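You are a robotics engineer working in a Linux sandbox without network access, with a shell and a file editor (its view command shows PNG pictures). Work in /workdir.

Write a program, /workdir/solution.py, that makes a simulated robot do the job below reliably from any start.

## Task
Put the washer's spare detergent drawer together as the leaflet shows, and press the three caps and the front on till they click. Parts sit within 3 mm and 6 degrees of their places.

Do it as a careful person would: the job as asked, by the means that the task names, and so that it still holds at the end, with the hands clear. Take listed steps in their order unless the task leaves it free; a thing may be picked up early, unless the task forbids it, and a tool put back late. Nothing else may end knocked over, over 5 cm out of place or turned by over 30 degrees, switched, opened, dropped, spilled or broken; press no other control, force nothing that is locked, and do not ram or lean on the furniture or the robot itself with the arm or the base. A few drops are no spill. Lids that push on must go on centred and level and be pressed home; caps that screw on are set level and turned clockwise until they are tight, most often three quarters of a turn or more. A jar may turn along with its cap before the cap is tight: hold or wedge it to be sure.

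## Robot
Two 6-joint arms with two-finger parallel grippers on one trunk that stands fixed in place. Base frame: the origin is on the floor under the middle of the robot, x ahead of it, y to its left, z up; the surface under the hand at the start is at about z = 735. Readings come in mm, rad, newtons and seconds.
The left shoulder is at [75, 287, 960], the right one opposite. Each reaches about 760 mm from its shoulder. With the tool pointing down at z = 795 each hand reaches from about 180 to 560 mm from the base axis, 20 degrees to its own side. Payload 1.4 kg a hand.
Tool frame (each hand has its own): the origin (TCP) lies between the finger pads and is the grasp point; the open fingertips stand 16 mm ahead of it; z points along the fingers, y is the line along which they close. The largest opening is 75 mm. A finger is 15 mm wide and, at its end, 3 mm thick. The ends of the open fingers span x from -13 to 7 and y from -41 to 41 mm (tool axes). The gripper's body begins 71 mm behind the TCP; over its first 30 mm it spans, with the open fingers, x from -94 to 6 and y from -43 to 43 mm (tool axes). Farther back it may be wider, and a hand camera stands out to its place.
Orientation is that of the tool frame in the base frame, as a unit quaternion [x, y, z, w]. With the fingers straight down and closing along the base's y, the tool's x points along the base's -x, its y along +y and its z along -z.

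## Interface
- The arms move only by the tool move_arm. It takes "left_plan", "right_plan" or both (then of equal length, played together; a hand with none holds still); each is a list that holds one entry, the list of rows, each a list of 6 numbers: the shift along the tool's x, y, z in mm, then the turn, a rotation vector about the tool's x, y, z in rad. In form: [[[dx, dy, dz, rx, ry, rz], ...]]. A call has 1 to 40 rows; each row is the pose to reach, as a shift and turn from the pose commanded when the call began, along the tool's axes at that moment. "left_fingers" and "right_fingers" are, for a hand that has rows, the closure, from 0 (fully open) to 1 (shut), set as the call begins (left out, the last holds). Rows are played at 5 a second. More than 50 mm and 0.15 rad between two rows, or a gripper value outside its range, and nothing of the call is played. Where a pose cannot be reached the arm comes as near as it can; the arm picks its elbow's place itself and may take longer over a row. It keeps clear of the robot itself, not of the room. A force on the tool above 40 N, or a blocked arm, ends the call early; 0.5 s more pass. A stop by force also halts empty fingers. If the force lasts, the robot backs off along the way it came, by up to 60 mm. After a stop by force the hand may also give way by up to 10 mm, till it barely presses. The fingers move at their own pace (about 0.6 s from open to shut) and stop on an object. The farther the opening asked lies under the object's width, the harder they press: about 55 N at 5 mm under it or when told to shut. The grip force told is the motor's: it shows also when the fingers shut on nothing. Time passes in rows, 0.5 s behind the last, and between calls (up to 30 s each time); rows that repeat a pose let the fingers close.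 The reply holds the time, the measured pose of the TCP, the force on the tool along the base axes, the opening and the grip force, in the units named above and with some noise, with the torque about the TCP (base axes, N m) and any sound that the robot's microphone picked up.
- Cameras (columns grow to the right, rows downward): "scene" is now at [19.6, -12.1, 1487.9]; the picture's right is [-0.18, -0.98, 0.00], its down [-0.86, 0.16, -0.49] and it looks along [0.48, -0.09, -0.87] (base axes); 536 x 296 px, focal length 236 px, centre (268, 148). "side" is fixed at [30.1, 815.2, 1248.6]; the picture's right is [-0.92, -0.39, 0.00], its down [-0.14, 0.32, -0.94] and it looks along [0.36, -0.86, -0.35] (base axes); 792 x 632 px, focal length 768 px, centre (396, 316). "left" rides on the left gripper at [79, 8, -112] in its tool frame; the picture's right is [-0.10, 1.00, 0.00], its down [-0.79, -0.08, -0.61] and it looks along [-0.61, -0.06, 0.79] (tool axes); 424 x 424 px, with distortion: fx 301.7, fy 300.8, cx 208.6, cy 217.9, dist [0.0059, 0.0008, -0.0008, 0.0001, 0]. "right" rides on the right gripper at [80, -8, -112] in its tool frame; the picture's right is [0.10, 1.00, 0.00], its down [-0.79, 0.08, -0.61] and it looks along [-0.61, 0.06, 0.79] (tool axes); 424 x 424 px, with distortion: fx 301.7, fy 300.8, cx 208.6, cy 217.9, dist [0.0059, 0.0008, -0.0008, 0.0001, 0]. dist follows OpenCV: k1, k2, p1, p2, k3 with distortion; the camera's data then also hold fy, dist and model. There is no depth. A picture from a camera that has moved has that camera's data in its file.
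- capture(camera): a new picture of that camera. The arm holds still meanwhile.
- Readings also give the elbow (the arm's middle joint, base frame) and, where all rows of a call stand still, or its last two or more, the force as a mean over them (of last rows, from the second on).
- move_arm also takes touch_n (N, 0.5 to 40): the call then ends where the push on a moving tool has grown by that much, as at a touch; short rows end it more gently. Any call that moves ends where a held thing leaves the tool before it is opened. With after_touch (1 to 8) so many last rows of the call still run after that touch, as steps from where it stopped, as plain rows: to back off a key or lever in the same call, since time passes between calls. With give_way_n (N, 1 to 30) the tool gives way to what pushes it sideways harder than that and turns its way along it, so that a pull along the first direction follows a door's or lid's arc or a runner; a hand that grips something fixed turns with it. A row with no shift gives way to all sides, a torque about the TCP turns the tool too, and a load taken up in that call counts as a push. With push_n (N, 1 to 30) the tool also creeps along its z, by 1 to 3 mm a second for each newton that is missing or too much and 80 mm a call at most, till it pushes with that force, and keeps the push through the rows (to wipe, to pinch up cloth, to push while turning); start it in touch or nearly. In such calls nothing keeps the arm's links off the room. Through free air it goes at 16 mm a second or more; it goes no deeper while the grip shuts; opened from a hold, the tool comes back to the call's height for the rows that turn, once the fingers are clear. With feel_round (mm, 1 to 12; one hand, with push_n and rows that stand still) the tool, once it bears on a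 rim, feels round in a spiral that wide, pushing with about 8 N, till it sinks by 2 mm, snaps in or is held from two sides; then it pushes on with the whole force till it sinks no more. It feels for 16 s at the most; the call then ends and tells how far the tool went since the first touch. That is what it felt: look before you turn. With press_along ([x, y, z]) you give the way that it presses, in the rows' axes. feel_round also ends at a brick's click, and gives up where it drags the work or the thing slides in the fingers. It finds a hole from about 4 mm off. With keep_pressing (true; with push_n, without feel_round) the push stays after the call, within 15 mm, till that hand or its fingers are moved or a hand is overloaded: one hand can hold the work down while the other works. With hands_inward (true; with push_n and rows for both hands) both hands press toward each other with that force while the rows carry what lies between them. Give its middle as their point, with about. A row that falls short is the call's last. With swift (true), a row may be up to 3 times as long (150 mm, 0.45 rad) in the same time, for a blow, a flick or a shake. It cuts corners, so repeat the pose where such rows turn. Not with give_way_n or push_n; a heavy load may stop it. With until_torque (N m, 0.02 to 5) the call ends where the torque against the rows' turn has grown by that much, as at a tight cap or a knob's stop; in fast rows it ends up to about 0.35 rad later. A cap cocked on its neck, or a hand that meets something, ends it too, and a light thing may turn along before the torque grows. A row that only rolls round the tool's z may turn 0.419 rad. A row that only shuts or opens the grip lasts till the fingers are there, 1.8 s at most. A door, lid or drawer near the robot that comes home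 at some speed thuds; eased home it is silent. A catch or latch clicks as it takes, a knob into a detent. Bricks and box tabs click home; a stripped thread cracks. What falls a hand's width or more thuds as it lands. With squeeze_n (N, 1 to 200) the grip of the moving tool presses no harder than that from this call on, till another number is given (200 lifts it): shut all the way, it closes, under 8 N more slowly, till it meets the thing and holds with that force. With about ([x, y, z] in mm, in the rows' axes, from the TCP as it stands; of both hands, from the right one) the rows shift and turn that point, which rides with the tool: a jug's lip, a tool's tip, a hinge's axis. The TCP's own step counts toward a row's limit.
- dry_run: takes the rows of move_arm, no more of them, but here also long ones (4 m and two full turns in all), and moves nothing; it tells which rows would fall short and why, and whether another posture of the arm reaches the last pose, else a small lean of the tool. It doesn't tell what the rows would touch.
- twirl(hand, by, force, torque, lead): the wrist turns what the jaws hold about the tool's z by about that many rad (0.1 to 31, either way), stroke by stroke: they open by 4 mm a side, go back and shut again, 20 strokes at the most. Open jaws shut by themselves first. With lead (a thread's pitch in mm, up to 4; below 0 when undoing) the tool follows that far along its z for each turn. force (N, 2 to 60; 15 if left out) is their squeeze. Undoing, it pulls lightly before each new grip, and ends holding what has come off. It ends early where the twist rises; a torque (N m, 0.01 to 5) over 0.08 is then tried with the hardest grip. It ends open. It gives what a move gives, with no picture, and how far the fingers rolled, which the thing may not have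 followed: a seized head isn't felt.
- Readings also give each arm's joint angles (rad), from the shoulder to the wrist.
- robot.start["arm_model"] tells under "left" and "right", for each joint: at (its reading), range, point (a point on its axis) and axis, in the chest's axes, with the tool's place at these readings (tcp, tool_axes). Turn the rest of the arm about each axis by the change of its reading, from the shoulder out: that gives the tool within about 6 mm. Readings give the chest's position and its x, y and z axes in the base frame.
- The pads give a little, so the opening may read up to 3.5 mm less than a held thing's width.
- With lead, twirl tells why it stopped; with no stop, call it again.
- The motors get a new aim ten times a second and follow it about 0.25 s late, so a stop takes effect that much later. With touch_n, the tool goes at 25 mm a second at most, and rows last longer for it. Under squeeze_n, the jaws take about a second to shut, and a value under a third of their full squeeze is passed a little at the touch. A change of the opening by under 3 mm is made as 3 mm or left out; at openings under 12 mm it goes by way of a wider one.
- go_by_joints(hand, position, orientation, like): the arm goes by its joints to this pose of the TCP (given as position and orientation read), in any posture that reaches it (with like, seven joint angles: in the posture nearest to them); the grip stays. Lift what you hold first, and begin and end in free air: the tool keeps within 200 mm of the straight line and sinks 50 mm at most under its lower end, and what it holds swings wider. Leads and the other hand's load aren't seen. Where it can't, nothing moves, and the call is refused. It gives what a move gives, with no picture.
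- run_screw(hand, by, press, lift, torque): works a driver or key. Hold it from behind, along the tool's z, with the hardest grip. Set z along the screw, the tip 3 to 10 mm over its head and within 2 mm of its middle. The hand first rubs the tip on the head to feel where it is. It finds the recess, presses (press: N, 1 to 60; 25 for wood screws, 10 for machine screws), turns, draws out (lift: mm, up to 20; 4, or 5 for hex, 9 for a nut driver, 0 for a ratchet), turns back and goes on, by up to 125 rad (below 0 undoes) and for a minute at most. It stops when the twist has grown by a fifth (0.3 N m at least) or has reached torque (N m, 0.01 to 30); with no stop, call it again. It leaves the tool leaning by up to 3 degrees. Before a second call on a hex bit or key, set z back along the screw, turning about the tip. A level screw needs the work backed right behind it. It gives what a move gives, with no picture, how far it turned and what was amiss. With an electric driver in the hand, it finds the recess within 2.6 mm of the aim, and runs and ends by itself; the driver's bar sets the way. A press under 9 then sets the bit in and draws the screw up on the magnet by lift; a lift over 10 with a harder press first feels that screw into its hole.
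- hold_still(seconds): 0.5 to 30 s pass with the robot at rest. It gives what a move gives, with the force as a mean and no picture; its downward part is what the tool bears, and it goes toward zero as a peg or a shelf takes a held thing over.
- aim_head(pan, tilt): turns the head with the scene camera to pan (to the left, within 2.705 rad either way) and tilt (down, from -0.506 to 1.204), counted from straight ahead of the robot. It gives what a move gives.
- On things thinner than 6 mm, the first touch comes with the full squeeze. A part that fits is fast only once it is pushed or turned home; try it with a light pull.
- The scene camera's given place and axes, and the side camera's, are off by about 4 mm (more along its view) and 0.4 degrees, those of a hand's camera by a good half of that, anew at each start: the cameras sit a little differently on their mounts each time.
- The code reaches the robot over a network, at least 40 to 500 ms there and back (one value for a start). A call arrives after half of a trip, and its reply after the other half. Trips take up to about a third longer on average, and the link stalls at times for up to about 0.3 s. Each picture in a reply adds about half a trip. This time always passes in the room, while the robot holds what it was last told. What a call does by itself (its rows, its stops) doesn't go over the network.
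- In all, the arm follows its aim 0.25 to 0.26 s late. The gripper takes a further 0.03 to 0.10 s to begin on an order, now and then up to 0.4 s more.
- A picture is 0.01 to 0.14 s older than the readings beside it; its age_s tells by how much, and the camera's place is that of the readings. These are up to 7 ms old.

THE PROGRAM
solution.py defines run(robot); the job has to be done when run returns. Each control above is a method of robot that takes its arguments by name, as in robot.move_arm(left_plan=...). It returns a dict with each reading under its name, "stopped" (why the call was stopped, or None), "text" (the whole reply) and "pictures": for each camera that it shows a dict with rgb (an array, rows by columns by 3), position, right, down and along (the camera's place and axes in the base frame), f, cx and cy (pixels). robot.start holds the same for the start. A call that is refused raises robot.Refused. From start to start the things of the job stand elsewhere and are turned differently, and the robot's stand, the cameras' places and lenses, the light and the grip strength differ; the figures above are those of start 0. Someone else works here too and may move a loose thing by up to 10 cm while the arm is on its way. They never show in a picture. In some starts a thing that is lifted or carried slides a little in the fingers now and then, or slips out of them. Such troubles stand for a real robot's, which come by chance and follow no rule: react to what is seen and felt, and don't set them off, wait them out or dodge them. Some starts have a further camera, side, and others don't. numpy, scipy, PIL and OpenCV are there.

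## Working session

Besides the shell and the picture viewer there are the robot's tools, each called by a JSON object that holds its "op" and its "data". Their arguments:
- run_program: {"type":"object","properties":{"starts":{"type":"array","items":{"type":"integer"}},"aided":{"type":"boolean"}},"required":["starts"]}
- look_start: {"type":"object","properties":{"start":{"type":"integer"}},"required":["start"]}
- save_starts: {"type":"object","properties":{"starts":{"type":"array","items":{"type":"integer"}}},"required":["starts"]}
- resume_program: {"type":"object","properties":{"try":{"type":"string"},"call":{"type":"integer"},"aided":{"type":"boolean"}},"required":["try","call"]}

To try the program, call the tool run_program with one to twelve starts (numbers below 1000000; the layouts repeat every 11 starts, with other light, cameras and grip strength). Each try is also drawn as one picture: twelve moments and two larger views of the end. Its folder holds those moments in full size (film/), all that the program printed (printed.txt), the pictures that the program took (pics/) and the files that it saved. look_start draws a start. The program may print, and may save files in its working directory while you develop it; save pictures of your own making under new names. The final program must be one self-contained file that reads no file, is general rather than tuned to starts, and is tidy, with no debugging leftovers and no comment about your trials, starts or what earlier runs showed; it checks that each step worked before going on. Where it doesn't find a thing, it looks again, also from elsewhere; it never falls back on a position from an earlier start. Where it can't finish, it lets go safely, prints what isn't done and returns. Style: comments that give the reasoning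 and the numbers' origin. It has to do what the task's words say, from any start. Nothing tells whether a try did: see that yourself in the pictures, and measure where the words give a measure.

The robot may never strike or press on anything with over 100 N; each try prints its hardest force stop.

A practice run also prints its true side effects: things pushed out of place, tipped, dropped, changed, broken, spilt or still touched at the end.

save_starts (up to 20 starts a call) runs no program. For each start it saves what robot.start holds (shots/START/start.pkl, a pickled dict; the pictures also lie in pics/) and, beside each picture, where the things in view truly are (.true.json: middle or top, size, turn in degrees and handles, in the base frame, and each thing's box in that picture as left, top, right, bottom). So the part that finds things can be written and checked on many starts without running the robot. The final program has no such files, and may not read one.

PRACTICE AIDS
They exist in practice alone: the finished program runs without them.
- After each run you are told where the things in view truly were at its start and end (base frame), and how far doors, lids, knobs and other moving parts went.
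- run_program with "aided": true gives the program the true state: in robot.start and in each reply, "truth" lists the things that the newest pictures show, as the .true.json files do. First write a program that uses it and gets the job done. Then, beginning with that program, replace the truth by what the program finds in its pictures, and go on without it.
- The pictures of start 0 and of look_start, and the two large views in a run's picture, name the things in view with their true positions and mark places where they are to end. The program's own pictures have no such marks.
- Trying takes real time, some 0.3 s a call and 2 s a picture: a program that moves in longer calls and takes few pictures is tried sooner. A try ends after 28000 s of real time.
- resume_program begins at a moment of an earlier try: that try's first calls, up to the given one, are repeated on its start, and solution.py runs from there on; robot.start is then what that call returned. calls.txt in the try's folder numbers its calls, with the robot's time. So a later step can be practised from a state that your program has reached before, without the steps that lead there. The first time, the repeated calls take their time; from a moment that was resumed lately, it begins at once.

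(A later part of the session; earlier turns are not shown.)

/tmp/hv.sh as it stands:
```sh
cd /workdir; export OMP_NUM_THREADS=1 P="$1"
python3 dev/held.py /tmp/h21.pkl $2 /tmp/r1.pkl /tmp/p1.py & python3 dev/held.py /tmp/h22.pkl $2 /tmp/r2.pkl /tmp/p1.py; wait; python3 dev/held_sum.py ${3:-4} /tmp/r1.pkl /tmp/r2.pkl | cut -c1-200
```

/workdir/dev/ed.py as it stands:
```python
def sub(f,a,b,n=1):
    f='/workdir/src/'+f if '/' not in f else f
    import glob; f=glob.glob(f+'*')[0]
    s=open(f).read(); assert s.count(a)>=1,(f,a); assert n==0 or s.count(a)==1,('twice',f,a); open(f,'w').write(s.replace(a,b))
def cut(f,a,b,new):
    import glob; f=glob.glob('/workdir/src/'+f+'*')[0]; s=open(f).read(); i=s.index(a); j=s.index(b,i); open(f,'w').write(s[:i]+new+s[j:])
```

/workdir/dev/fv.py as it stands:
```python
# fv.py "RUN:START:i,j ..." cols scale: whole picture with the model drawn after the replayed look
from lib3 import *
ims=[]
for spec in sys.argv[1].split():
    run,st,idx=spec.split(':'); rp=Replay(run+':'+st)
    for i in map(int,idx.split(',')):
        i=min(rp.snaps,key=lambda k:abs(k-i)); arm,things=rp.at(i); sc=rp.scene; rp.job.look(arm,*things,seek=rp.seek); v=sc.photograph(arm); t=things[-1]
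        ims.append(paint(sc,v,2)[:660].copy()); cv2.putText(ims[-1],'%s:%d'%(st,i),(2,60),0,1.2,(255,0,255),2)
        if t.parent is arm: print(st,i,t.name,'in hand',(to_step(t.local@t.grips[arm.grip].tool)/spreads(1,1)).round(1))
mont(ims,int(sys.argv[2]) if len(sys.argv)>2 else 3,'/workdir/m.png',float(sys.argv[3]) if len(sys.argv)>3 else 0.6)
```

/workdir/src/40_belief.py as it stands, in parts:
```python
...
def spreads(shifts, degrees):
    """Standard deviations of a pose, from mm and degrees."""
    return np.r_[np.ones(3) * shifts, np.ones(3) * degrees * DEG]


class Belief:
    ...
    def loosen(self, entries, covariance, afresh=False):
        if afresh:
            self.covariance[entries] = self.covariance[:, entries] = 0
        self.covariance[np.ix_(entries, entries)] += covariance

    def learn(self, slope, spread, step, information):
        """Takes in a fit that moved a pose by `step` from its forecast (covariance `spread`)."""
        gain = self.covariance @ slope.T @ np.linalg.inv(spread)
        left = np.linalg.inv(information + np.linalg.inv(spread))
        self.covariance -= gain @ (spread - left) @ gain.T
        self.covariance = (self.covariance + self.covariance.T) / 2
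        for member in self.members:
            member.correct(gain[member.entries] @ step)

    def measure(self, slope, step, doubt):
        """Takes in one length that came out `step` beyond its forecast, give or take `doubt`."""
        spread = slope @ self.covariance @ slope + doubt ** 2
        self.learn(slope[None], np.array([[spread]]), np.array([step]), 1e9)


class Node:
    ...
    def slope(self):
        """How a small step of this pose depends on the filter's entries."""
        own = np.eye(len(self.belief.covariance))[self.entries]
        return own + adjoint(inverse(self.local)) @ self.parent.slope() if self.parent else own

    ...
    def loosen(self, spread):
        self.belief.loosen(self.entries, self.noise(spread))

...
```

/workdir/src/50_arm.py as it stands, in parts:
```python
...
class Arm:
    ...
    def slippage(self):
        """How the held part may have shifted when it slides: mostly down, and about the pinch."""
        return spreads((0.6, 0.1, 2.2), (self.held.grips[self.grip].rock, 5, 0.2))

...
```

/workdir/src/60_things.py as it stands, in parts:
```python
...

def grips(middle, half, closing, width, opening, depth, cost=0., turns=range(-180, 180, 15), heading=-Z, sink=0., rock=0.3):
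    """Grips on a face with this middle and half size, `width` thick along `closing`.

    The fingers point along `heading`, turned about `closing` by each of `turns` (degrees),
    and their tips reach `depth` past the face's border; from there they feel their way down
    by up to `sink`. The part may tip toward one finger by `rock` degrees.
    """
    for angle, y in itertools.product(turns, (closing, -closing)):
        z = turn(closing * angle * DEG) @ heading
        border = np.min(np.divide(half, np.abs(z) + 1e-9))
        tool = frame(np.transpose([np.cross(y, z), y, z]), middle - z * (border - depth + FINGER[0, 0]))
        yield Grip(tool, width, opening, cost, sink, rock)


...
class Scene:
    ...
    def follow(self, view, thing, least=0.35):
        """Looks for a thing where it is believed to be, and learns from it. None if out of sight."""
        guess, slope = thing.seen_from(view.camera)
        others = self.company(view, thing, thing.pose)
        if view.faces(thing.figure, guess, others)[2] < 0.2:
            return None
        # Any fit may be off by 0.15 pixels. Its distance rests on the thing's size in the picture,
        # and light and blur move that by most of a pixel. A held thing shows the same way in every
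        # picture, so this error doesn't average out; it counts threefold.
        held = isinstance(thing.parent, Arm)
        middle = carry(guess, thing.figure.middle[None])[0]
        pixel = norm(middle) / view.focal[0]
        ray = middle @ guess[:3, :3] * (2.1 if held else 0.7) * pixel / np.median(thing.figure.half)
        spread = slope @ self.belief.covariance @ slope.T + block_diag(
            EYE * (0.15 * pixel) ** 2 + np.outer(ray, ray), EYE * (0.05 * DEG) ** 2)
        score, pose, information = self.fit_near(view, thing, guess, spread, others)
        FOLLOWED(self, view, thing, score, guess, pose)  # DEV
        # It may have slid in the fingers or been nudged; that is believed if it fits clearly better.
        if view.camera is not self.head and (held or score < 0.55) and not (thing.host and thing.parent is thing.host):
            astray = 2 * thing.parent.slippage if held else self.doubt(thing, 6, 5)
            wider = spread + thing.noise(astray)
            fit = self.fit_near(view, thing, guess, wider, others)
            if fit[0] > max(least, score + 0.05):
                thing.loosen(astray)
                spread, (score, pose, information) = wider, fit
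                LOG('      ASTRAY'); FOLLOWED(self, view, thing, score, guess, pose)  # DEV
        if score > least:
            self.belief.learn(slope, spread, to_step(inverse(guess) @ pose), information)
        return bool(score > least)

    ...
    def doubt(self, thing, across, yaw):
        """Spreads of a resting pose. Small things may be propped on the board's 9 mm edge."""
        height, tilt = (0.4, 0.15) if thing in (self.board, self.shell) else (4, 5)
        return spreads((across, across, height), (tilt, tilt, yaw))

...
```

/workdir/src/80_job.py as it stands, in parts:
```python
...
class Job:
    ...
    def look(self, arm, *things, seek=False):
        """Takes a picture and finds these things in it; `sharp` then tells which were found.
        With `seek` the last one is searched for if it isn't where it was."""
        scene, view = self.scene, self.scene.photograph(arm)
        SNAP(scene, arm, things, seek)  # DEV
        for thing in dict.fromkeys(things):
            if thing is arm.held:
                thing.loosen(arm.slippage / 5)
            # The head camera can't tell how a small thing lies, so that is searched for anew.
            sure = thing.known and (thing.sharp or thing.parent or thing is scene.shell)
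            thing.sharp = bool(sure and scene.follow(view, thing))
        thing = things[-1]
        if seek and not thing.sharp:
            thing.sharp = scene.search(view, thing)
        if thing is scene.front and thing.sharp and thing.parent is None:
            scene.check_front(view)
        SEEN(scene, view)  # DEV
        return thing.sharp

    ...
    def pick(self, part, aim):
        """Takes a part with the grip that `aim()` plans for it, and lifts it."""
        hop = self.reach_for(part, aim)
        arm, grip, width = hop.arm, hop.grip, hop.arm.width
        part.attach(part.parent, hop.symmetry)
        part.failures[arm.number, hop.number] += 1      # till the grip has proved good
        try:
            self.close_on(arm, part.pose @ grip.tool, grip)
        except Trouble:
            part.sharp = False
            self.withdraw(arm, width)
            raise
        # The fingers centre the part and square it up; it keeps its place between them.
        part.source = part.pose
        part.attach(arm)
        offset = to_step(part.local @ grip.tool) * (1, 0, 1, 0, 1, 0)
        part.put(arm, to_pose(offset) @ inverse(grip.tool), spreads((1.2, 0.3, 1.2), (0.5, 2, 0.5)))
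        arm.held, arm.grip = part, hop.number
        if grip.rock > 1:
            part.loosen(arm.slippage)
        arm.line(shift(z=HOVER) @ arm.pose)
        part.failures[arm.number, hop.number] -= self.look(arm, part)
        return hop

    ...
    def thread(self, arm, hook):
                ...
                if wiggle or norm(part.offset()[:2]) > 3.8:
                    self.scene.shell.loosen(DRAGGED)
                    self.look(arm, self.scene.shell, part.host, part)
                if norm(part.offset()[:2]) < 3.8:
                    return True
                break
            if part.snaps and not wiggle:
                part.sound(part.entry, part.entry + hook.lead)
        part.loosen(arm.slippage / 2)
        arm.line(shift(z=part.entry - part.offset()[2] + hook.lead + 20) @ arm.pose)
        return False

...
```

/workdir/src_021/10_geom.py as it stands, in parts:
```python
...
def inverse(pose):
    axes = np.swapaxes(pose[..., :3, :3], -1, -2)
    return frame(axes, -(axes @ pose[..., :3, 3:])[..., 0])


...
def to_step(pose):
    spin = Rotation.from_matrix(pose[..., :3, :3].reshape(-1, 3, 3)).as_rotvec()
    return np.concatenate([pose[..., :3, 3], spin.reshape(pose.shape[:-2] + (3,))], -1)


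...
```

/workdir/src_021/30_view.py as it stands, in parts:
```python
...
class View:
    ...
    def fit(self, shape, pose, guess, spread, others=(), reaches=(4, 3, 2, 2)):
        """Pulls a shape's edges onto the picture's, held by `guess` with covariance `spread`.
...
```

```bash
cd /workdir && cat dev/held.py dev/held_sum.py; time bash /tmp/hv.sh "gain=0.25" cap,front
```

```text
# held.py FILE kinds [patch.py]: replays the looks at held parts
import lib3
from lib3 import *
rp=Replay('22:31'); job=rp.job; sc=rp.scene; rp.at(min(k for k in rp.snaps if k>60)); cov0=sc.belief.covariance*0
notes=[]
lib3.LOG=lambda *a: notes.append('A') if 'ASTRAY' in a[0] else None
lib3.FOLLOWED=lambda s,v,t,score,g,p: notes.append('%.2f'%score)
def setup(seq,look):
    arm=sc.arms[seq['side']=='right']; part=sc.parts[seq['part']]
    p=look['picture']; rp.capture=lambda camera:{'pictures':{camera:{**p,'rgb':cv2.imdecode(p['rgb'],1)}}}
    arm.reply=dict(arm.reply); arm.reply[arm.side+'_width']=look['width']; arm.camera.gains=look['gains']
    for t in sc.things:
        if t is not part: t.known=False; t.done=False
    for k,rel in look['others']: t=sc.things[k]; t.parent=None; t.local=arm.camera.pose@rel; t.known=True
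    return arm,part
def track(seq,each=None):
    sc.belief.covariance=cov0.copy(); sc.shell.figure=sc.shell.shape
    for a in sc.arms: a.held=None
    arm=sc.arms[seq['side']=='right']; part=sc.parts[seq['part']]; grip=part.grips[seq['grip']]
    arm.camera.put(arm,seq['looks'][0]['mount'],spreads(0.2,0.05))
    arm.held,arm.grip=part,seq['grip']; part.known=part.sharp=True
    part.put(arm,seq['local'],START(arm,grip))
    if grip.rock>1: ROCK(arm,part,grip)
    out=[]
    for look in seq['looks']:
        setup(seq,look); notes.clear(); part.sharp=True; ok=job.look(arm,part)
        rel=part.local@inverse(seq['local']); cam=inverse(seq['looks'][0]['mount'])@arm.camera.local
        out.append((look['i'],np.r_[part.local[:3,3]-seq['local'][:3,3],to_step(rel)[3:]/DEG],' '.join(notes),ok))
        if each: each(look,arm,part)
    return out
START=lambda arm,grip: spreads((1.2,0.3,1.2),(0.5,2,0.5))
ROCK=lambda arm,part,grip: part.loosen(arm.slippage)
def load(f,kinds): return [s for s in pickle.load(open(f,'rb')) if s['name'].split()[-1] in kinds]
if __name__=='__main__':
    if len(sys.argv)>4: exec(open(sys.argv[4]).read())
    res=[]
    for seq in load(sys.argv[1],sys.argv[2].split(',')):
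        out=track(seq); res.append(({k:v for k,v in seq.items() if k!='looks'},out))
    pickle.dump(res,open(sys.argv[3],'wb'))
import pickle,sys,numpy as np
np.set_printoptions(suppress=True,linewidth=220,precision=1)
res=sum((pickle.load(open(f,'rb')) for f in sys.argv[2:]),[]); lim=float(sys.argv[1])
for kind in sorted({h['name'].split()[-1] for h,_ in res}):
    r=[(h,o) for h,o in res if h['name'].split()[-1]==kind]; d=np.array([o[-1][1] for h,o in r])
    print(kind,len(r),'mean',d.mean(0),'median abs',np.median(np.abs(d),0),'90%',np.percentile(np.abs(d),90,0),'astray',sum(any('A' in x[2] for x in o) for h,o in r),'lost',sum(not x[3] for h,o in r for x in o))
    for h,o in r:
        if np.abs(o[-1][1][:3]).max()>lim or any('A' in x[2] or not x[3] for x in o): print('    ',h['tag'],h['name'][:6],o[-1][1],h['went'],' | '.join('%d %s'%(x[0],x[2]) for x in o))
    d=np.array([o[-1][1]-o[0][1] for h,o in r if len(o)>1]); print('   last-first: median',np.median(np.abs(d),0),'90%',np.percentile(np.abs(d),90,0))
    g=[(o[-1][1],h['went']) for h,o in r if h['went'] is not None]
    print('   final grips',len(g),'mean',np.mean([x for x,_ in g],0),'sd',np.std([x for x,_ in g],0)) if g else 0
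cap 126 mean [-0.3  0.1  0.7 -0.2  0.5  0. ] median abs [0.4 0.9 0.9 1.4 0.8 0. ] 90% [1.3 2.2 1.9 3.6 2.1 0.1] astray 0 lost 2
     21:31 yellow [ 0.7  4.5  0.6 -6.8  2.3 -0. ] 19.6 280 0.57 (+0.00) | 283 0.63 (+0.07) | 286 0.71 (+0.02)
     21:31 yellow [-1.   4.1  2.  -6.4 -0.9 -0. ] 23.6 601 0.78 (+0.03) | 603 0.73 (-0.01) | 606 0.72 (-0.02)
     21:32 blue c [ 0.4 -1.2  0.8  2.2  1.5  0. ] None 374 0.30 (+0.01) | 376 0.84 (-0.02) | 378 0.87 (+0.01)
     21:41 green  [-1.1  5.4 -0.  -8.3  0.2 -0. ] -5.2 462 0.76 (+0.01) | 464 0.80 (+0.00) | 467 0.75 (-0.01)
     22:31 yellow [-0.5  4.1  1.4 -6.4 -0.7  0. ] 2.5 302 0.61 (+0.01) | 304 0.73 (-0.00) | 307 0.67 (-0.01)
     22:42 blue c [-7.3 -0.4 -1.  -0.6 -8.4 -0.1] None 694 0.29 (+0.18) | 696 0.44 (+0.18) | 698 0.48 (+0.09)
     22:45 blue c [ 2.  -1.6  4.   3.3  5.1  0. ] None 474 0.73 (+0.12) | 476 0.76 (+0.01) | 478 0.81 (-0.00)
   last-first: median [0.2 0.1 0.5 0.2 0.3 0. ] 90% [0.6 0.4 1.1 0.8 0.8 0. ]
   final grips 71 mean [-0.3  0.2  1.1 -0.3  0.8 -0. ] sd [0.9 1.7 0.8 2.6 1.1 0. ]
front 57 mean [-0.6  0.   0.7 -0.1 -0.  -0.2] median abs [0.8 0.5 1.  0.5 0.4 0.5] 90% [1.9 1.6 2.2 1.6 1.4 1.1] astray 0 lost 2
     21:31 front [ 4.4  0.3  2.8  0.1  4.8 -1.3] None 659 0.35 (+0.00) | 661 0.66 (+0.03) | 663 0.64 (+0.01)
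     21:35 front [-0.7 -0.1  1.  -1.3  0.2  0.2] None 591 0.34 (+0.05) | 593 0.56 (+0.02) | 595 0.59 (+0.00)
     21:37 front [-3.   0.6  4.7 -0.1 -1.5 -0. ] 26.8 566 0.55 (+0.01) | 568 0.54 (-0.13) | 570 0.56 (-0.14) | 573 0.57 (-0.16) | 576 0.56 (-0.15)
     22:37 front [-3.1 -0.4  4.4  0.8 -1.8 -0.6] 32.1 558 0.59 (+0.02) | 560 0.56 (-0.16) | 563 0.56 (-0.16) | 565 0.56 (-0.16)
   last-first: median [0.2 0.2 0.4 0.2 0.3 0.1] 90% [1.5 0.5 1.5 0.7 0.9 0.3]
   final grips 24 mean [-0.9 -0.6  0.8  0.5 -0.1 -0.2] sd [1.1 0.7 1.7 0.9 0.8 0.4]
real	1m3.011s
user	2m1.074s
sys	0m1.323s
```

```bash
cd /workdir && bash /tmp/hv.sh "gain=0.25,worth=0.1" cap,front 3.5; bash /tmp/hv.sh "gain=0.1,worth=0.15" insert,divider,shell 3.5
```

```text
cap 126 mean [-0.1  0.1  0.3 -0.2  0.5  0. ] median abs [0.5 0.8 0.5 1.3 0.7 0. ] 90% [1.1 2.1 1.3 3.4 1.9 0.1] astray 0 lost 2
     21:31 yellow [ 1.3  4.2  0.  -6.3  3.2 -0.1] 19.6 280 0.57 (+0.00) | 283 0.69 (+0.01) | 286 0.73 (+0.01)
     21:31 yellow [-0.7  4.2  1.5 -6.6 -0.9 -0. ] 23.6 601 0.78 (+0.03) | 603 0.73 (+0.01) | 606 0.72 (-0.00)
     21:32 blue c [ 0.5 -0.8  0.6  1.4  1.4  0. ] None 374 0.30 (+0.01) | 376 0.84 (-0.02) | 378 0.87 (+0.01)
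     21:41 green  [-1.1  5.4 -0.1 -8.4  0.1 -0. ] -5.2 462 0.76 (+0.01) | 464 0.81 (-0.00) | 467 0.75 (-0.01)
     22:31 yellow [-0.3  4.1  1.  -6.4 -0.7  0. ] 2.5 302 0.61 (+0.01) | 304 0.72 (+0.01) | 307 0.67 (-0.00)
     22:42 blue c [-7.  -0.7 -1.   0.3 -7.8 -0.1] None 694 0.29 (+0.18) | 696 0.44 (+0.18) | 698 0.46 (+0.10)
     22:45 yellow [ 0.5 -3.8  0.2  6.1  2.   0.1] 3.6 350 0.66 (+0.01) | 352 0.68 (-0.01) | 355 0.65 (+0.01) | 358 0.62 (+0.01) | 361 0.60 (+0.01)
   last-first: median [0.2 0.1 0.3 0.2 0.3 0. ] 90% [0.5 0.4 0.6 0.7 0.9 0. ]
   final grips 71 mean [ 0.   0.2  0.5 -0.3  0.6 -0. ] sd [0.8 1.7 0.6 2.6 1.1 0. ]
front 57 mean [-0.6 -0.1  0.6 -0.  -0.1 -0.1] median abs [0.8 0.4 0.9 0.3 0.4 0.4] 90% [1.8 1.3 1.8 1.3 1.4 0.9] astray 0 lost 2
     21:31 front [ 4.   0.1  2.4  0.2  4.4 -1.1] None 659 0.35 (+0.00) | 661 0.66 (+0.03) | 663 0.63 (+0.00)
     21:35 front [-0.7 -0.1  1.  -1.2  0.2  0.2] None 591 0.34 (+0.05) | 593 0.56 (+0.02) | 595 0.59 (+0.01)
     21:37 front [-2.   0.3  3.6  0.2 -1.4 -0. ] 26.8 566 0.55 (+0.01) | 568 0.53 (-0.10) | 570 0.56 (-0.12) | 573 0.56 (-0.13) | 576 0.55 (-0.12)
   last-first: median [0.2 0.1 0.4 0.2 0.3 0.1] 90% [0.9 0.7 1.2 0.7 1.  0.3]
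   final grips 24 mean [-0.8 -0.6  0.6  0.5 -0.2 -0.1] sd [0.9 0.5 1.3 0.7 0.8 0.4]
divider 45 mean [-0.   0.  -0.1 -0.   0.2 -0. ] median abs [0.5 0.1 0.2 0.1 0.4 0.1] 90% [1.3 0.2 0.4 0.2 0.9 0.1] astray 0 lost 0
   last-first: median [0.1 0.  0.1 0.  0.2 0. ] 90% [0.3 0.1 0.2 0.1 0.5 0.1]
   final grips 45 mean [-0.   0.  -0.1 -0.   0.2 -0. ] sd [0.9 0.1 0.3 0.1 0.8 0.1]
insert 97 mean [-0.3 -0.1  0.5  0.1 -0.1 -0. ] median abs [0.6 0.1 0.6 0.2 0.2 0.1] 90% [1.6 0.3 2.8 0.4 0.6 0.3] astray 5 lost 1
     21:32 blue i [ 3.7 -0.3  2.3  0.3  2.  -0. ] None 257 0.81 (+0.04) | 259 0.79 (+0.01) | 261 0.83 (+0.00)
     21:38 blue i [-2.   0.1  6.4 -0.2 -4.2  0.1] 24.5 181 0.78 (+0.01) | 183 0.17 (+0.40) A | 186 0.62 (+0.02) | 188 0.68 (+0.00)
     21:38 green  [-1.1  0.1  5.1 -0.2 -2.1 -0. ] 24.8 254 0.68 (+0.06) | 256 0.64 (+0.00) | 258 0.59 (+0.00)
     21:39 blue i [-2.1 -0.1  7.8 -0.  -3.7  0.1] None 114 0.75 (+0.00) | 116 0.21 (+0.52) A | 118 0.72 (+0.00)
     21:39 blue i [-1.5  0.   4.2 -0.  -1.4  0. ] 25.0 133 0.74 (+0.00) | 135 0.40 (+0.43) A | 138 0.81 (-0.00) | 141 0.82 (-0.00) | 144 0.82 (+0.00)
     21:39 yellow [ 0.6 -0.2  3.5  0.2 -1.7  0.1] None 195 0.79 (+0.00) | 197 0.40 (+0.40) A | 199 0.80 (+0.00)
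     21:40 yellow [-1.3  0.1  5.8  0.  -2.4  0.1] 24.3 133 0.73 (-0.00) | 135 0.05 (+0.54) A | 138 0.65 (-0.00) | 140 0.61 (+0.00)
     22:43 blue i [-4.  -0.4  2.9  0.4  0.3  0.2] None 240 0.79 (+0.05) | 242 0.87 (+0.00) | 244 0.84 (+0.03)
     22:44 green  [ 0.2 -0.1 -0.8  0.1  0.1 -0.2] 23.2 193 0.76 (+0.00) | 195 0.45 (+0.01) | 198 0.33 (+0.00) | 200 0.49 (+0.00) | 203 0.38 (+0.00) | 205 0.45 (+0.00)
   last-first: median [0.2 0.  0.2 0.1 0.2 0.1] 90% [0.4 0.1 0.6 0.2 0.4 0.2]
   final grips 66 mean [-0.2 -0.1  0.6  0.1 -0.1 -0.1] sd [0.8 0.2 1.3 0.2 0.7 0.2]
shell 23 mean [-0.2  0.   0.3 -0.  -0.1  0.1] median abs [0.6 0.1 0.3 0.1 0.1 0.1] 90% [1.4 0.2 1.  0.2 0.2 0.2] astray 1 lost 0
     21:40 shell [ 0.6 -0.   6.5  0.   0.1  0.2] None 25 0.73 (+0.00) | 27 0.20 (+0.47) A | 29 0.68 (-0.00)
   last-first: median [0.1 0.  0.1 0.1 0.1 0. ] 90% [0.2 0.1 0.2 0.1 0.1 0.1]
```

```bash
cd /workdir && cat > /tmp/ed1.py <<'EOF'
import sys; sys.path.insert(0,'dev')
from ed import *
sub('40','''    def learn(self, slope, spread, step, information):
        """Takes in a fit that moved a pose by `step` from its forecast (covariance `spread`)."""
        gain = self.covariance @ slope.T @ np.linalg.inv(spread)
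        left = np.linalg.inv(information + np.linalg.inv(spread))
        self.covariance -= gain @ (spread - left) @ gain.T
''','''    def learn(self, slope, spread, step, information, worth=1.):
        """Takes in a fit that moved a pose by `step` from its forecast (covariance `spread`);
        its information counts with this share."""
        trust = np.linalg.inv(spread)
        gain, left = self.covariance @ slope.T @ trust, np.linalg.inv(worth * information + trust)
        step = worth * left @ (information + trust) @ step
        self.covariance -= gain @ (spread - left) @ gain.T
''')
sub('40',"np.array([step]), 1e9)","np.array([step]), np.array([[1e9]]))")
sub('50',"return spreads((0.6, 0.1, 2.2), (self.held.grips[self.grip].rock, 5, 0.2))","return spreads((0.5, 0.1, 4), (2 * self.held.grips[self.grip].rock, 8, 0.3))")
sub('60',"sink=0., rock=0.3)","sink=0., rock=0.5)")
sub('60','''        # and light and blur move that by most of a pixel. A held thing shows the same way in every
        # picture, so this error doesn't average out; it counts threefold.
''','''        # and light and blur move that by most of a pixel. A held thing shows the same way in every
        # picture, so the errors don't average out; instead its six or so looks together count as one.
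''')
sub('60',"(2.1 if held else 0.7) * pixel","(0 if held else 0.7) * pixel")
sub('60',"astray = 2 * thing.parent.slippage if held else self.doubt(thing, 6, 5)","astray = thing.parent.slippage if held else self.doubt(thing, 6, 5)")
sub('60',"if fit[0] > max(least, score + 0.05):","if fit[0] > max(least, score + (0.25 if held else 0.05)):")
sub('60',"self.belief.learn(slope, spread, to_step(inverse(guess) @ pose), information)","self.belief.learn(slope, spread, to_step(inverse(guess) @ pose), information, 0.15 if held else 1)")
sub('80',"thing.loosen(arm.slippage / 5)","thing.loosen(arm.slippage / 40)")
sub('80',"part.loosen(arm.slippage / 2)","part.loosen(arm.slippage / 4)")
sub('80','''spreads((1.2, 0.3, 1.2), (0.5, 2, 0.5)))
        arm.held, arm.grip = part, hop.number
        if grip.rock > 1:
            part.loosen(arm.slippage)
''','''spreads((1.2, 0.3, 1.2), (grip.rock, 2 + grip.rock / 3, 0.5)))
        arm.held, arm.grip = part, hop.number
''')
EOF
python3 /tmp/ed1.py; grep -n "PART front" runs/022_start44/log.txt; awk '/PART front/{f=1} f' runs/022_start44/log.txt | grep -E "hop|gripped|dipped|hooked|went|sounded|wiggled|miss|TROUBLE|BLOCKED|rests|CRASH|set down" | cut -c1-170 | head -70
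```

```text
580:498 1068 PART front
758:637 1439 PART front
774:653 1481 PART front
794:672 1542 PART front
814:690 1593 PART front
834:709 1653 PART front
854:726 1702 PART front
874:745 1761 PART front
894:763 1808 PART front
913:780 1866 PART front
931:795 1913 PART front
947:809 1967 PART front
500 1077   hop front right 42.9 52.7 75.0 lean 46 last False [525.  30. 816.]
511 1098    gripped 52.6 52.7 [-0.1 -1.4 -0.5  0.1 -0.1  0.2]
519 1114    set down [ 1.2  1.7 -2.   0.7 -0.2 -0.5]
522 1119   hop front left 22.3 26.6 54.0 lean 45 last False [304. 459. 735.]
534 1149    gripped 26.6 26.6 [ 1.3  0.3 -0.8 -0.1 -0.1 -0.2]
542 1166    set down [ 2.4 -6.2  4.4 -2.5 -0.8 -0.2]
545 1171   hop front left 1.8 26.6 54.0 lean 0 last True [259. 102. 738.]
554 1192    gripped 26.5 26.6 [ 0.6  0.6  0.3 -0.2 -0.1  0.2]
561 1207    miss [-1.37 -2.07  0.91] [-5. -0. -0.]
563 1211    miss [ 0.4  -0.95  0.66] [-5. -0. -0.]
564 1214    dipped [ 2.5  0.7 17.2  0.2  0.4  0. ]
565 1218    hooked [ 4.1 10.1 11.8  1.9 -0.9  0.2]
566 1220    went [ 5.   9.1 25.8  1.9 -0.8 -0.3]
566 1220    sounded 7.2
567 1229    wiggled [ 2.8 -3.1 12.9  0.4 -0.9 -0.4]
574 1246    went [ 3.6  3.9  1.5  0.9 -0.5  0.1]
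580 1256    miss [-1.65 -3.51 -0.03] [-5. -0. -0.]
582 1260    miss [ 1.13 -0.97 -0.54] [-5. -0. -0.]
583 1264    dipped [ 3.  -0.1 13.4  0.1 -0.   0. ]
584 1267    hooked [ 2.5  8.   8.7  1.5 -0.4  0.3]
585 1270    went [ 3.5  7.4 22.8  1.5 -0.5  0.2]
585 1270    sounded -9.3
586 1278    wiggled [ 0.9  5.3  0.6  1.9 -0.3 -0.8]
587 1280    went [-0.7  6.6 13.2  1.3  0.5 -0.1]
592 1289    miss [ 1.55  0.01 -0.65] [-5. -0. -0.]
594 1294    miss [ 1.01  0.33 -0.06] [-5. -0. -0.]
595 1297    dipped [ 3.3 -0.1  6.6  0.3 -0.1 -0. ]
596 1301    hooked [-3.   0.8  3.5  0.3  0.2  0.3]
597 1303    went [-2.2  1.6 16.8  0.6  0.6 -0.2]
597 1303    sounded -3.3
598 1311    wiggled [ 1.1 -3.7 -0.2  0.5 -0.2 -0.2]
600 1316    went [ 0.3 -2.   5.9 -0.1  0.1  0.3]
607 1329    miss [ 0.16 -0.32  1.03] [-5. -0. -0.]
608 1332    dipped [ 2.4 -0.5  7.3 -0.4  0.1  0.2]
609 1335    hooked [-1.6  2.5  2.9  0.6  0.   0.7]
610 1338    went [ 0.2  3.1 16.4  0.8  0.   0.2]
610 1338    sounded -2.9
611 1346    wiggled [ 2.1  1.   0.8  1.3 -0.4 -0.4]
612 1348    went [-0.5  1.4 13.5  0.4  0.3  0.3]
617 1356    miss [ 0.27 -0.58  0.42] [-5. -0. -0.]
618 1360    dipped [ 1.3 -1.2  6.4 -0.3  0.  -0.1]
619 1363    hooked [-1.2  2.3  2.4  0.5  0.   0.5]
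620 1365    went [-0.6  1.2 15.9  0.4  0.3 -0.1]
620 1365    sounded -2.4
621 1373    wiggled [ 1.1 -2.1  0.3  0.9 -0.4 -0.3]
624 1380    went [ 2.5  1.6  1.   0.4 -0.3  0.3]
628 1386    rests [-0.34  1.3  -0.51 -0.56 -0.5  -0.12] True
634 1414 TROUBLE the front isn't home
637 1439 BLOCKED the front can't be gripped
637 1439   hop front left 9.3 52.7 75.0 lean 9 last True [274. 453. 751.]
648 1470    gripped 57.8 52.7 [1.8 0.3 0.7 0.  0.5 0.2]
650 1475 TROUBLE the part isn't rightly between the fingers
655 1490 BLOCKED the front can't be gripped
655 1490   hop front right 9.8 52.7 75.0 lean 5 last True [474. -68. 763.]
667 1529    gripped 56.5 52.7 [ 3.8 -3.1 -1.5  0.8  0.7  0.2]
669 1534 TROUBLE the part isn't rightly between the fingers
674 1551 BLOCKED the front can't be gripped
674 1551   hop front left 15.7 52.7 75.0 lean 4 last True [274. 453. 755.]
685 1582    gripped 56.0 52.7 [-0.7 -1.2  0.9  0.2 -0.2  0.2]
687 1586 TROUBLE the part isn't rightly between the fingers
692 1601 BLOCKED the front can't be gripped
692 1601   hop front right 18.3 52.7 75.0 lean 3 last True [485.  94. 806.]
704 1640    gripped 55.8 52.7 [ 1.5 -0.8  1.1  0.3  0.3 -0.2]
706 1645 TROUBLE the part isn't rightly between the fingers
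711 1662 BLOCKED the front can't be gripped
711 1662   hop front left 22.6 52.7 75.0 lean 3 last True [322. 445. 797.]
721 1691    gripped 55.8 52.7 [-0.8 -1.   0.5  0.2 -0.1 -0.1]
723 1695 TROUBLE the part isn't rightly between the fingers
728 1710 BLOCKED the front can't be gripped
728 1710   hop front right 23.9 52.7 75.0 lean 2 last True [485.  94. 806.]
```

```bash
cd /workdir && export OMP_NUM_THREADS=1; sed -n 738,775p runs/022_start44/log.txt | cut -c1-200; cat dev/zm.py | head -30; python3 dev/fv.py "22:44:616,623,627,630,633,643,645,648" 4 1
```

```text
625 1380       follow shell 0.52 jump 2.7 0.4
625 1380       follow front 0.56 jump 15.5 1.2
628 1386       follow shell 0.53 jump 2.5 0.2
628 1386       follow front 0.37 jump 10.3 0.8
628 1386    rests [-0.34  1.3  -0.51 -0.56 -0.5  -0.12] True
630 1391       follow shell 0.61 jump 2.8 0.6
630 1391       follow front 0.08 jump 0.9 0.8
632 1394       follow shell 0.64 jump 3.1 0.3
632 1394       hunt front 0.38 True
632 1394       rummage front [0.4  0.32 0.24 0.27 0.3  0.4  0.57 0.36 0.25 0.1  0.02 0.02 0.01 0.27 0.06 0.07 0.05 0.04 0.06]
632 1394       follow front 0.76 jump 0.2 0.4
632 1394       twins [0.76 0.48 0.48 0.51]
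634 1414       follow shell 0.63 jump 1.3 0.1
634 1414       hunt front 0.43 True
634 1414       rummage front [0.53 0.53 0.29 0.29 0.3  0.52 0.23 0.29 0.24 0.16 0.12 0.3  0.   0.24 0.53 0.16 0.16 0.16 0.08]
634 1414       follow front 0.71 jump 0.0 0.3
634 1414       twins [0.71 0.46 0.5  0.46]
634 1414 TROUBLE the front isn't home
637 1439       follow shell 0.66 jump 3.7 0.0
637 1439       follow front 0.69 jump 50.9 0.2
637 1439 PART front
637 1439 BLOCKED the front can't be gripped
637 1439   hop front left 9.3 52.7 75.0 lean 9 last True [274. 453. 751.]
639 1451       follow front 0.82 jump 6.4 0.9
639 1451       twins [0.7  0.56 0.58 0.46]
641 1454       follow front 0.78 jump 1.3 0.3
641 1454       twins [0.67 0.57 0.58 0.46]
642 1457    creep [ 3.3  1.3  0.5 -0.4  0.6  0.5] [ 0.24 -0.17 -0.07 -0.47  0.15 -0.2 ]
643 1458    creep [ 3.1  1.5  0.6 -0.5  0.5  0.5] [ 0.24 -0.17 -0.07 -0.47  0.03 -0.2 ]
644 1460    creep [ 3.3  1.3  0.5 -0.4  0.6  0.5] [ 0.24 -0.17 -0.07 -0.47  0.15 -0.2 ]
645 1461    creep [ 2.7  1.8  0.7 -0.5  0.5  0.4] [ 0.13 -0.17 -0.07 -0.47  0.03 -0.2 ]
646 1462    creep [ 2.9  1.6  0.6 -0.4  0.6  0.4] [ 0.13 -0.17 -0.07 -0.47  0.15 -0.2 ]
648 1470    gripped 57.8 52.7 [1.8 0.3 0.7 0.  0.5 0.2]
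650 1475 TROUBLE the part isn't rightly between the fingers
653 1481       follow shell 0.63 jump 5.7 0.1
653 1481       follow front 0.69 jump 44.4 0.0
653 1481 PART front
655 1490       follow shell 0.59 jump 7.8 0.3
# zm.py RUN:START i,j,k [cols]: zoom on the last-named thing after the look
from lib3 import *
ims=[]
for spec in sys.argv[1].split():
    run,st,idx=spec.split(':'); rp=Replay(run+':'+st)
    for i in map(int,idx.split(',')):
        i=min(rp.snaps,key=lambda k:abs(k-i)); arm,things=rp.at(i); sc=rp.scene; rp.job.look(arm,*things,seek=rp.seek); v=sc.photograph(arm); t=things[-1]
        k=4; im=paint(sc,v,k); c=(v.project(carry(inverse(arm.camera.pose),t.centre[None]))[0]*k).astype(int)+300; im=np.pad(im,((300,300),(300,300),(0,0)))
        ims.append(im[c[1]-260:c[1]+220,c[0]-200:c[0]+200].copy()); cv2.putText(ims[-1],'%s:%d'%(st,i),(2,50),0,0.9,(255,0,255),2)
mont(ims,int(sys.argv[2]) if len(sys.argv)>2 else 4,'/workdir/m.png',float(sys.argv[3]) if len(sys.argv)>3 else 0.85)
44 615 front in hand [-10.9   0.5  11.9   4.1 -15.6   0.5]
44 625 front in hand [-11.2   0.5  13.2   4.2 -19.4   0.5]
```

View /workdir/m.png

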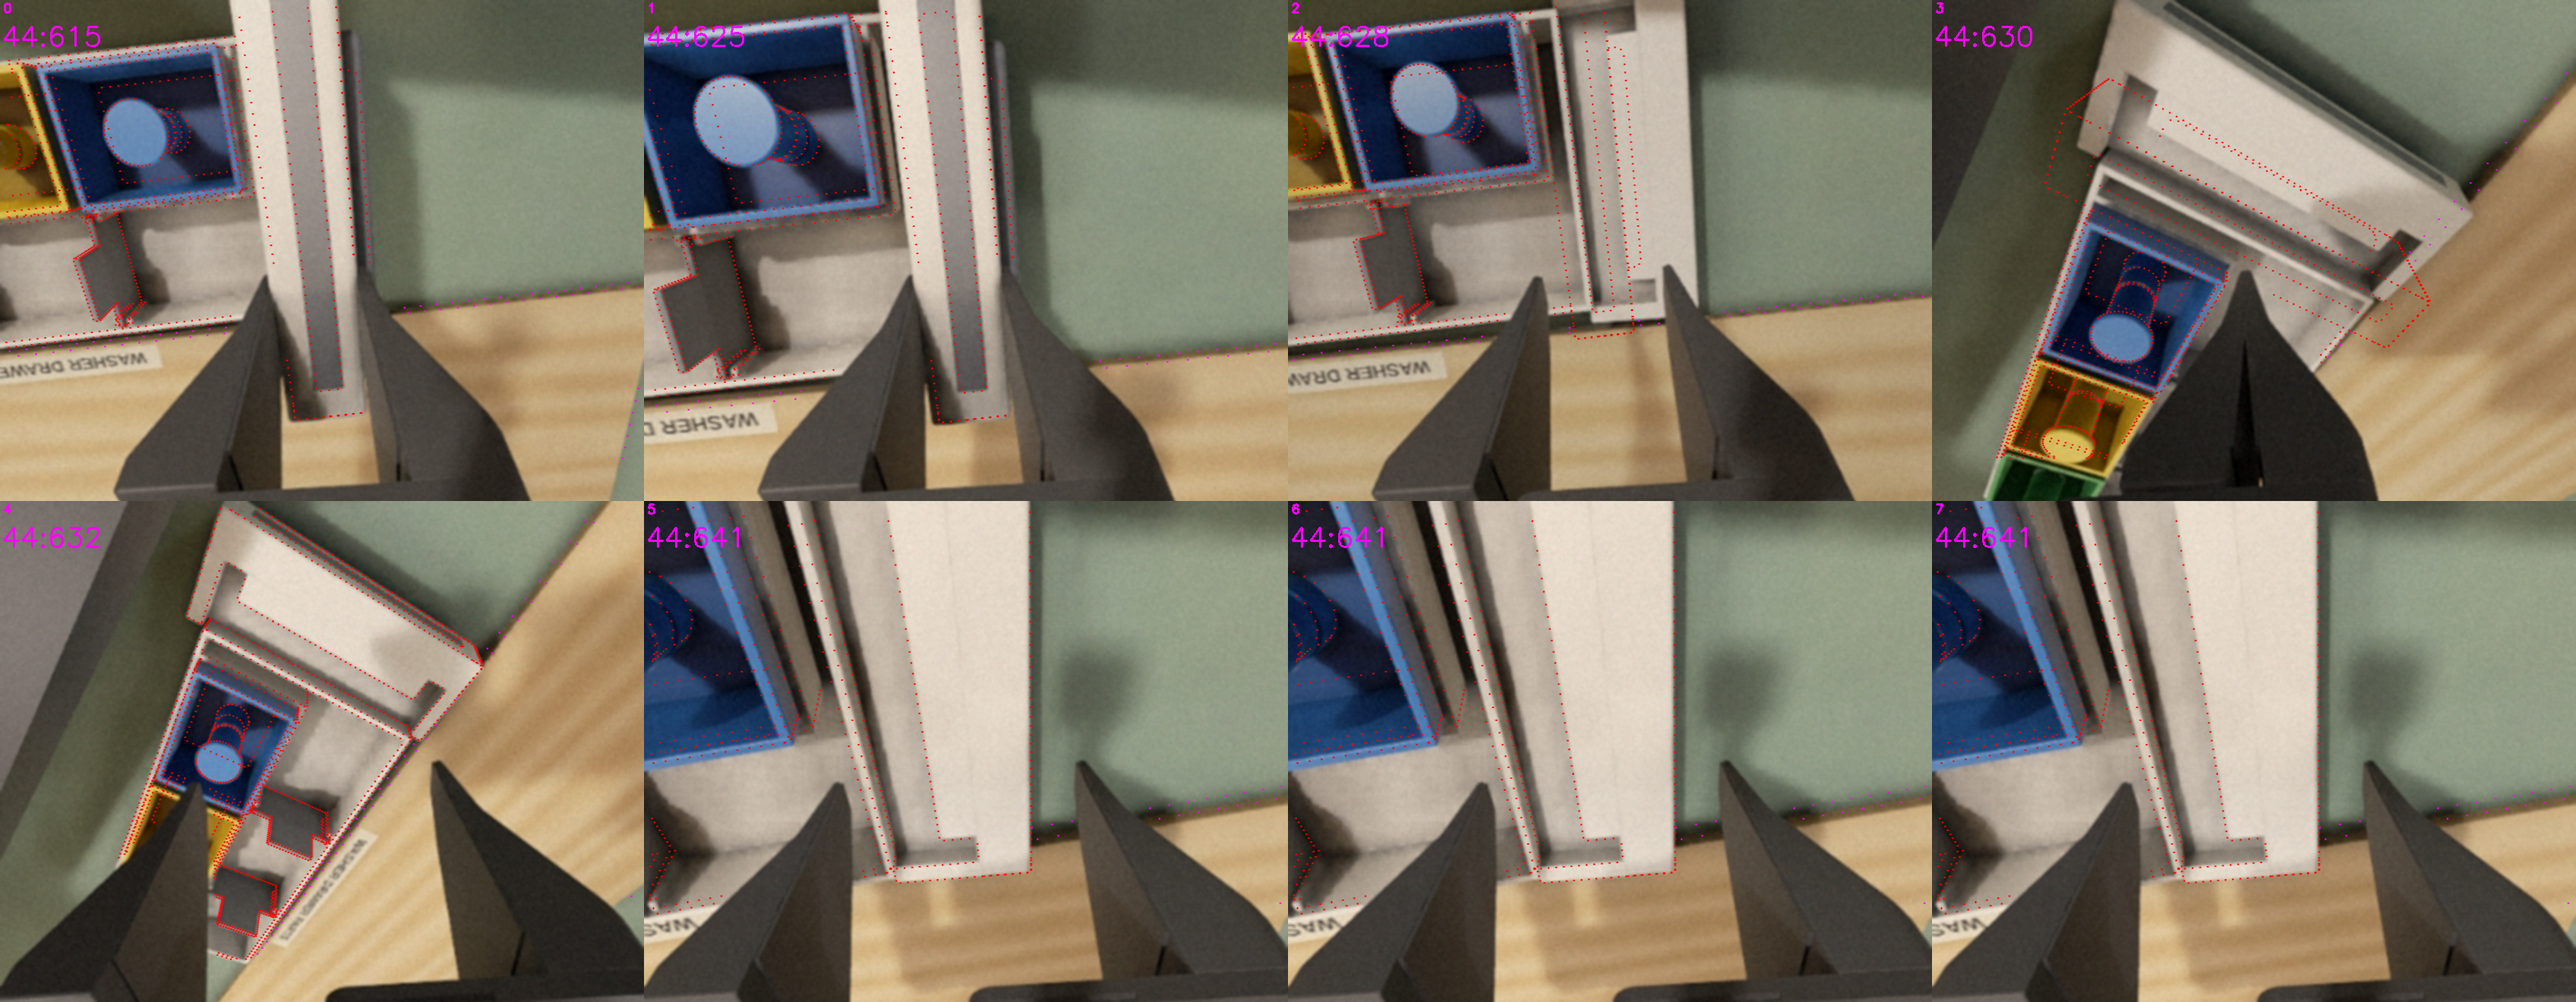

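```bash
cd /workdir && export OMP_NUM_THREADS=1; awk '/PART blue cap/{f=1} f' runs/022_start42/log.txt | grep -E "hop|gripped|went|TROUBLE|BLOCKED|rests|CRASH|set down" | cut -c1-150 | head -60; python3 dev/zm.py "22:42:528,533,535,552,570,590,610,630" 4 1
```

```text
445 1085   hop blue cap left 24.0 23.6 42.0 lean 40 last False [380. 380. 735.]
456 1110    gripped 22.8 23.6 [ 1.5  0.9 -0.8 -0.   0.1 -0.4]
464 1129    set down [ 0.8 -0.4  0.6  0.1 -1.1 -0.1]
467 1134   hop blue cap left 1.9 23.6 42.0 lean 0 last True [ 348. -109.  756.]
476 1157    gripped 22.5 23.6 [ 1.4  0.6  0.6 -0.3  0.2  0.1]
494 1213    went [ 0.7  4.6  4.5  1.1 -0.4  0.3]
506 1248    went [ 6.1  0.5 12.7  0.7 -1.1 -0.1]
509 1262    went [-2.   3.7  7.8  1.5  0.7  0.3]
521 1297    went [ 0.5  3.1 21.8  1.1  0.1  0.2]
523 1308    went [ 4.7  1.5 21.7  0.7 -0.8  0.2]
534 1342    went [ 0.8  4.3 21.1  1.4 -0.   0.2]
536 1353    went [-0.4  1.  20.4  0.5  0.2  0.4]
546 1383    went [ 3.   2.2 21.7  1.3 -0.4 -0.2]
548 1394    went [ 2.3  2.5 20.   0.6 -0.5  0.2]
556 1419    went [ 0.   3.1 21.   0.9  0.3  0.2]
558 1430    went [ 2.6  1.9 21.6  0.8 -0.3  0.1]
559 1432 TROUBLE the blue cap won't go in
581 1505    went [-1.   2.7  6.7  0.7  0.2  0.3]
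588 1528    rests [-24.75  24.22 -20.81  11.81   4.71   5.06] True
590 1538 TROUBLE the blue cap isn't home
593 1553   hop blue cap right 7.6 23.6 42.0 lean 7 last True [ 345. -113.  755.]
604 1584    gripped 25.8 23.6 [ 0.  -1.   2.4 -0.3 -0.4 -0.2]
606 1589 TROUBLE the part isn't rightly between the fingers
611 1604   hop blue cap left 14.4 23.6 42.0 lean 15 last True [ 344. -113.  755.]
623 1649    gripped 25.8 23.6 [-2.7  0.9 -0.2 -0.3 -0.2  0. ]
625 1655 TROUBLE the part isn't rightly between the fingers
630 1673   hop blue cap left 13.4 23.6 42.0 lean 15 last True [ 343. -113.  755.]
641 1705    gripped 0.0 23.6 [ -3.    2.8 -10.9  -0.5  -0.3  -0.1]
643 1710 TROUBLE the part isn't rightly between the fingers
648 1727   hop blue cap right 14.6 23.6 42.0 lean 26 last True [ 343. -113.  755.]
652 1748   hop blue cap right 32.1 23.6 42.0 lean 21 last True [ 343. -113.  755.]
654 1763   hop blue cap right 14.4 23.6 42.0 lean 3 last True [ 343. -113.  755.]
665 1792    gripped 0.0 23.6 [ 3.4  4.4 -8.6 -1.   0.6 -0.1]
667 1798 TROUBLE the part isn't rightly between the fingers
672 1813   hop blue cap right 15.0 23.6 42.0 lean 25 last True [ 342. -113.  755.]
676 1832   hop blue cap right 41.4 23.6 42.0 lean 28 last True [ 342. -113.  755.]
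678 1845   hop blue cap right 12.0 23.6 42.0 lean 11 last True [ 342. -113.  755.]
680 1849   hop blue cap left 9.3 23.6 42.0 lean 4 last True [ 342. -113.  755.]
692 1888    gripped 25.5 23.6 [-1.7 -2.1 -1.1 -0.1  0.1 -0.3]
699 1908 TROUBLE the blue cap or its seat is not to be seen
701 1912 TROUBLE the left arm halted: out of reach
712 1952    set down [-9.8 -0.1  3.9  0.1  2.  -0.2]
715 1958   hop blue cap left 7.8 23.6 42.0 lean 0 last True [ 342. -113.  755.]
719 1966   hop blue cap left 7.8 23.6 42.0 lean 23 last True [ 342. -113.  755.]
725 1978   hop blue cap left 8.9 23.6 42.0 lean 5 last True [ 342. -113.  755.]
736 2004    gripped 0.0 23.6 [-0.4  6.1 -9.1 -1.9  0.2  0.1]
738 2009 TROUBLE the part isn't rightly between the fingers
743 2033   hop blue cap left 16.6 23.6 42.0 lean 16 last True [354. 360. 756.]
754 2072    gripped 9.3 23.6 [ 2.   6.9 -9.8 -1.6  1.  -0.2]
756 2078 TROUBLE the part isn't rightly between the fingers
772 2164 BLOCKED the blue cap can't be gripped
777 2186 BLOCKED the blue cap can't be gripped
```

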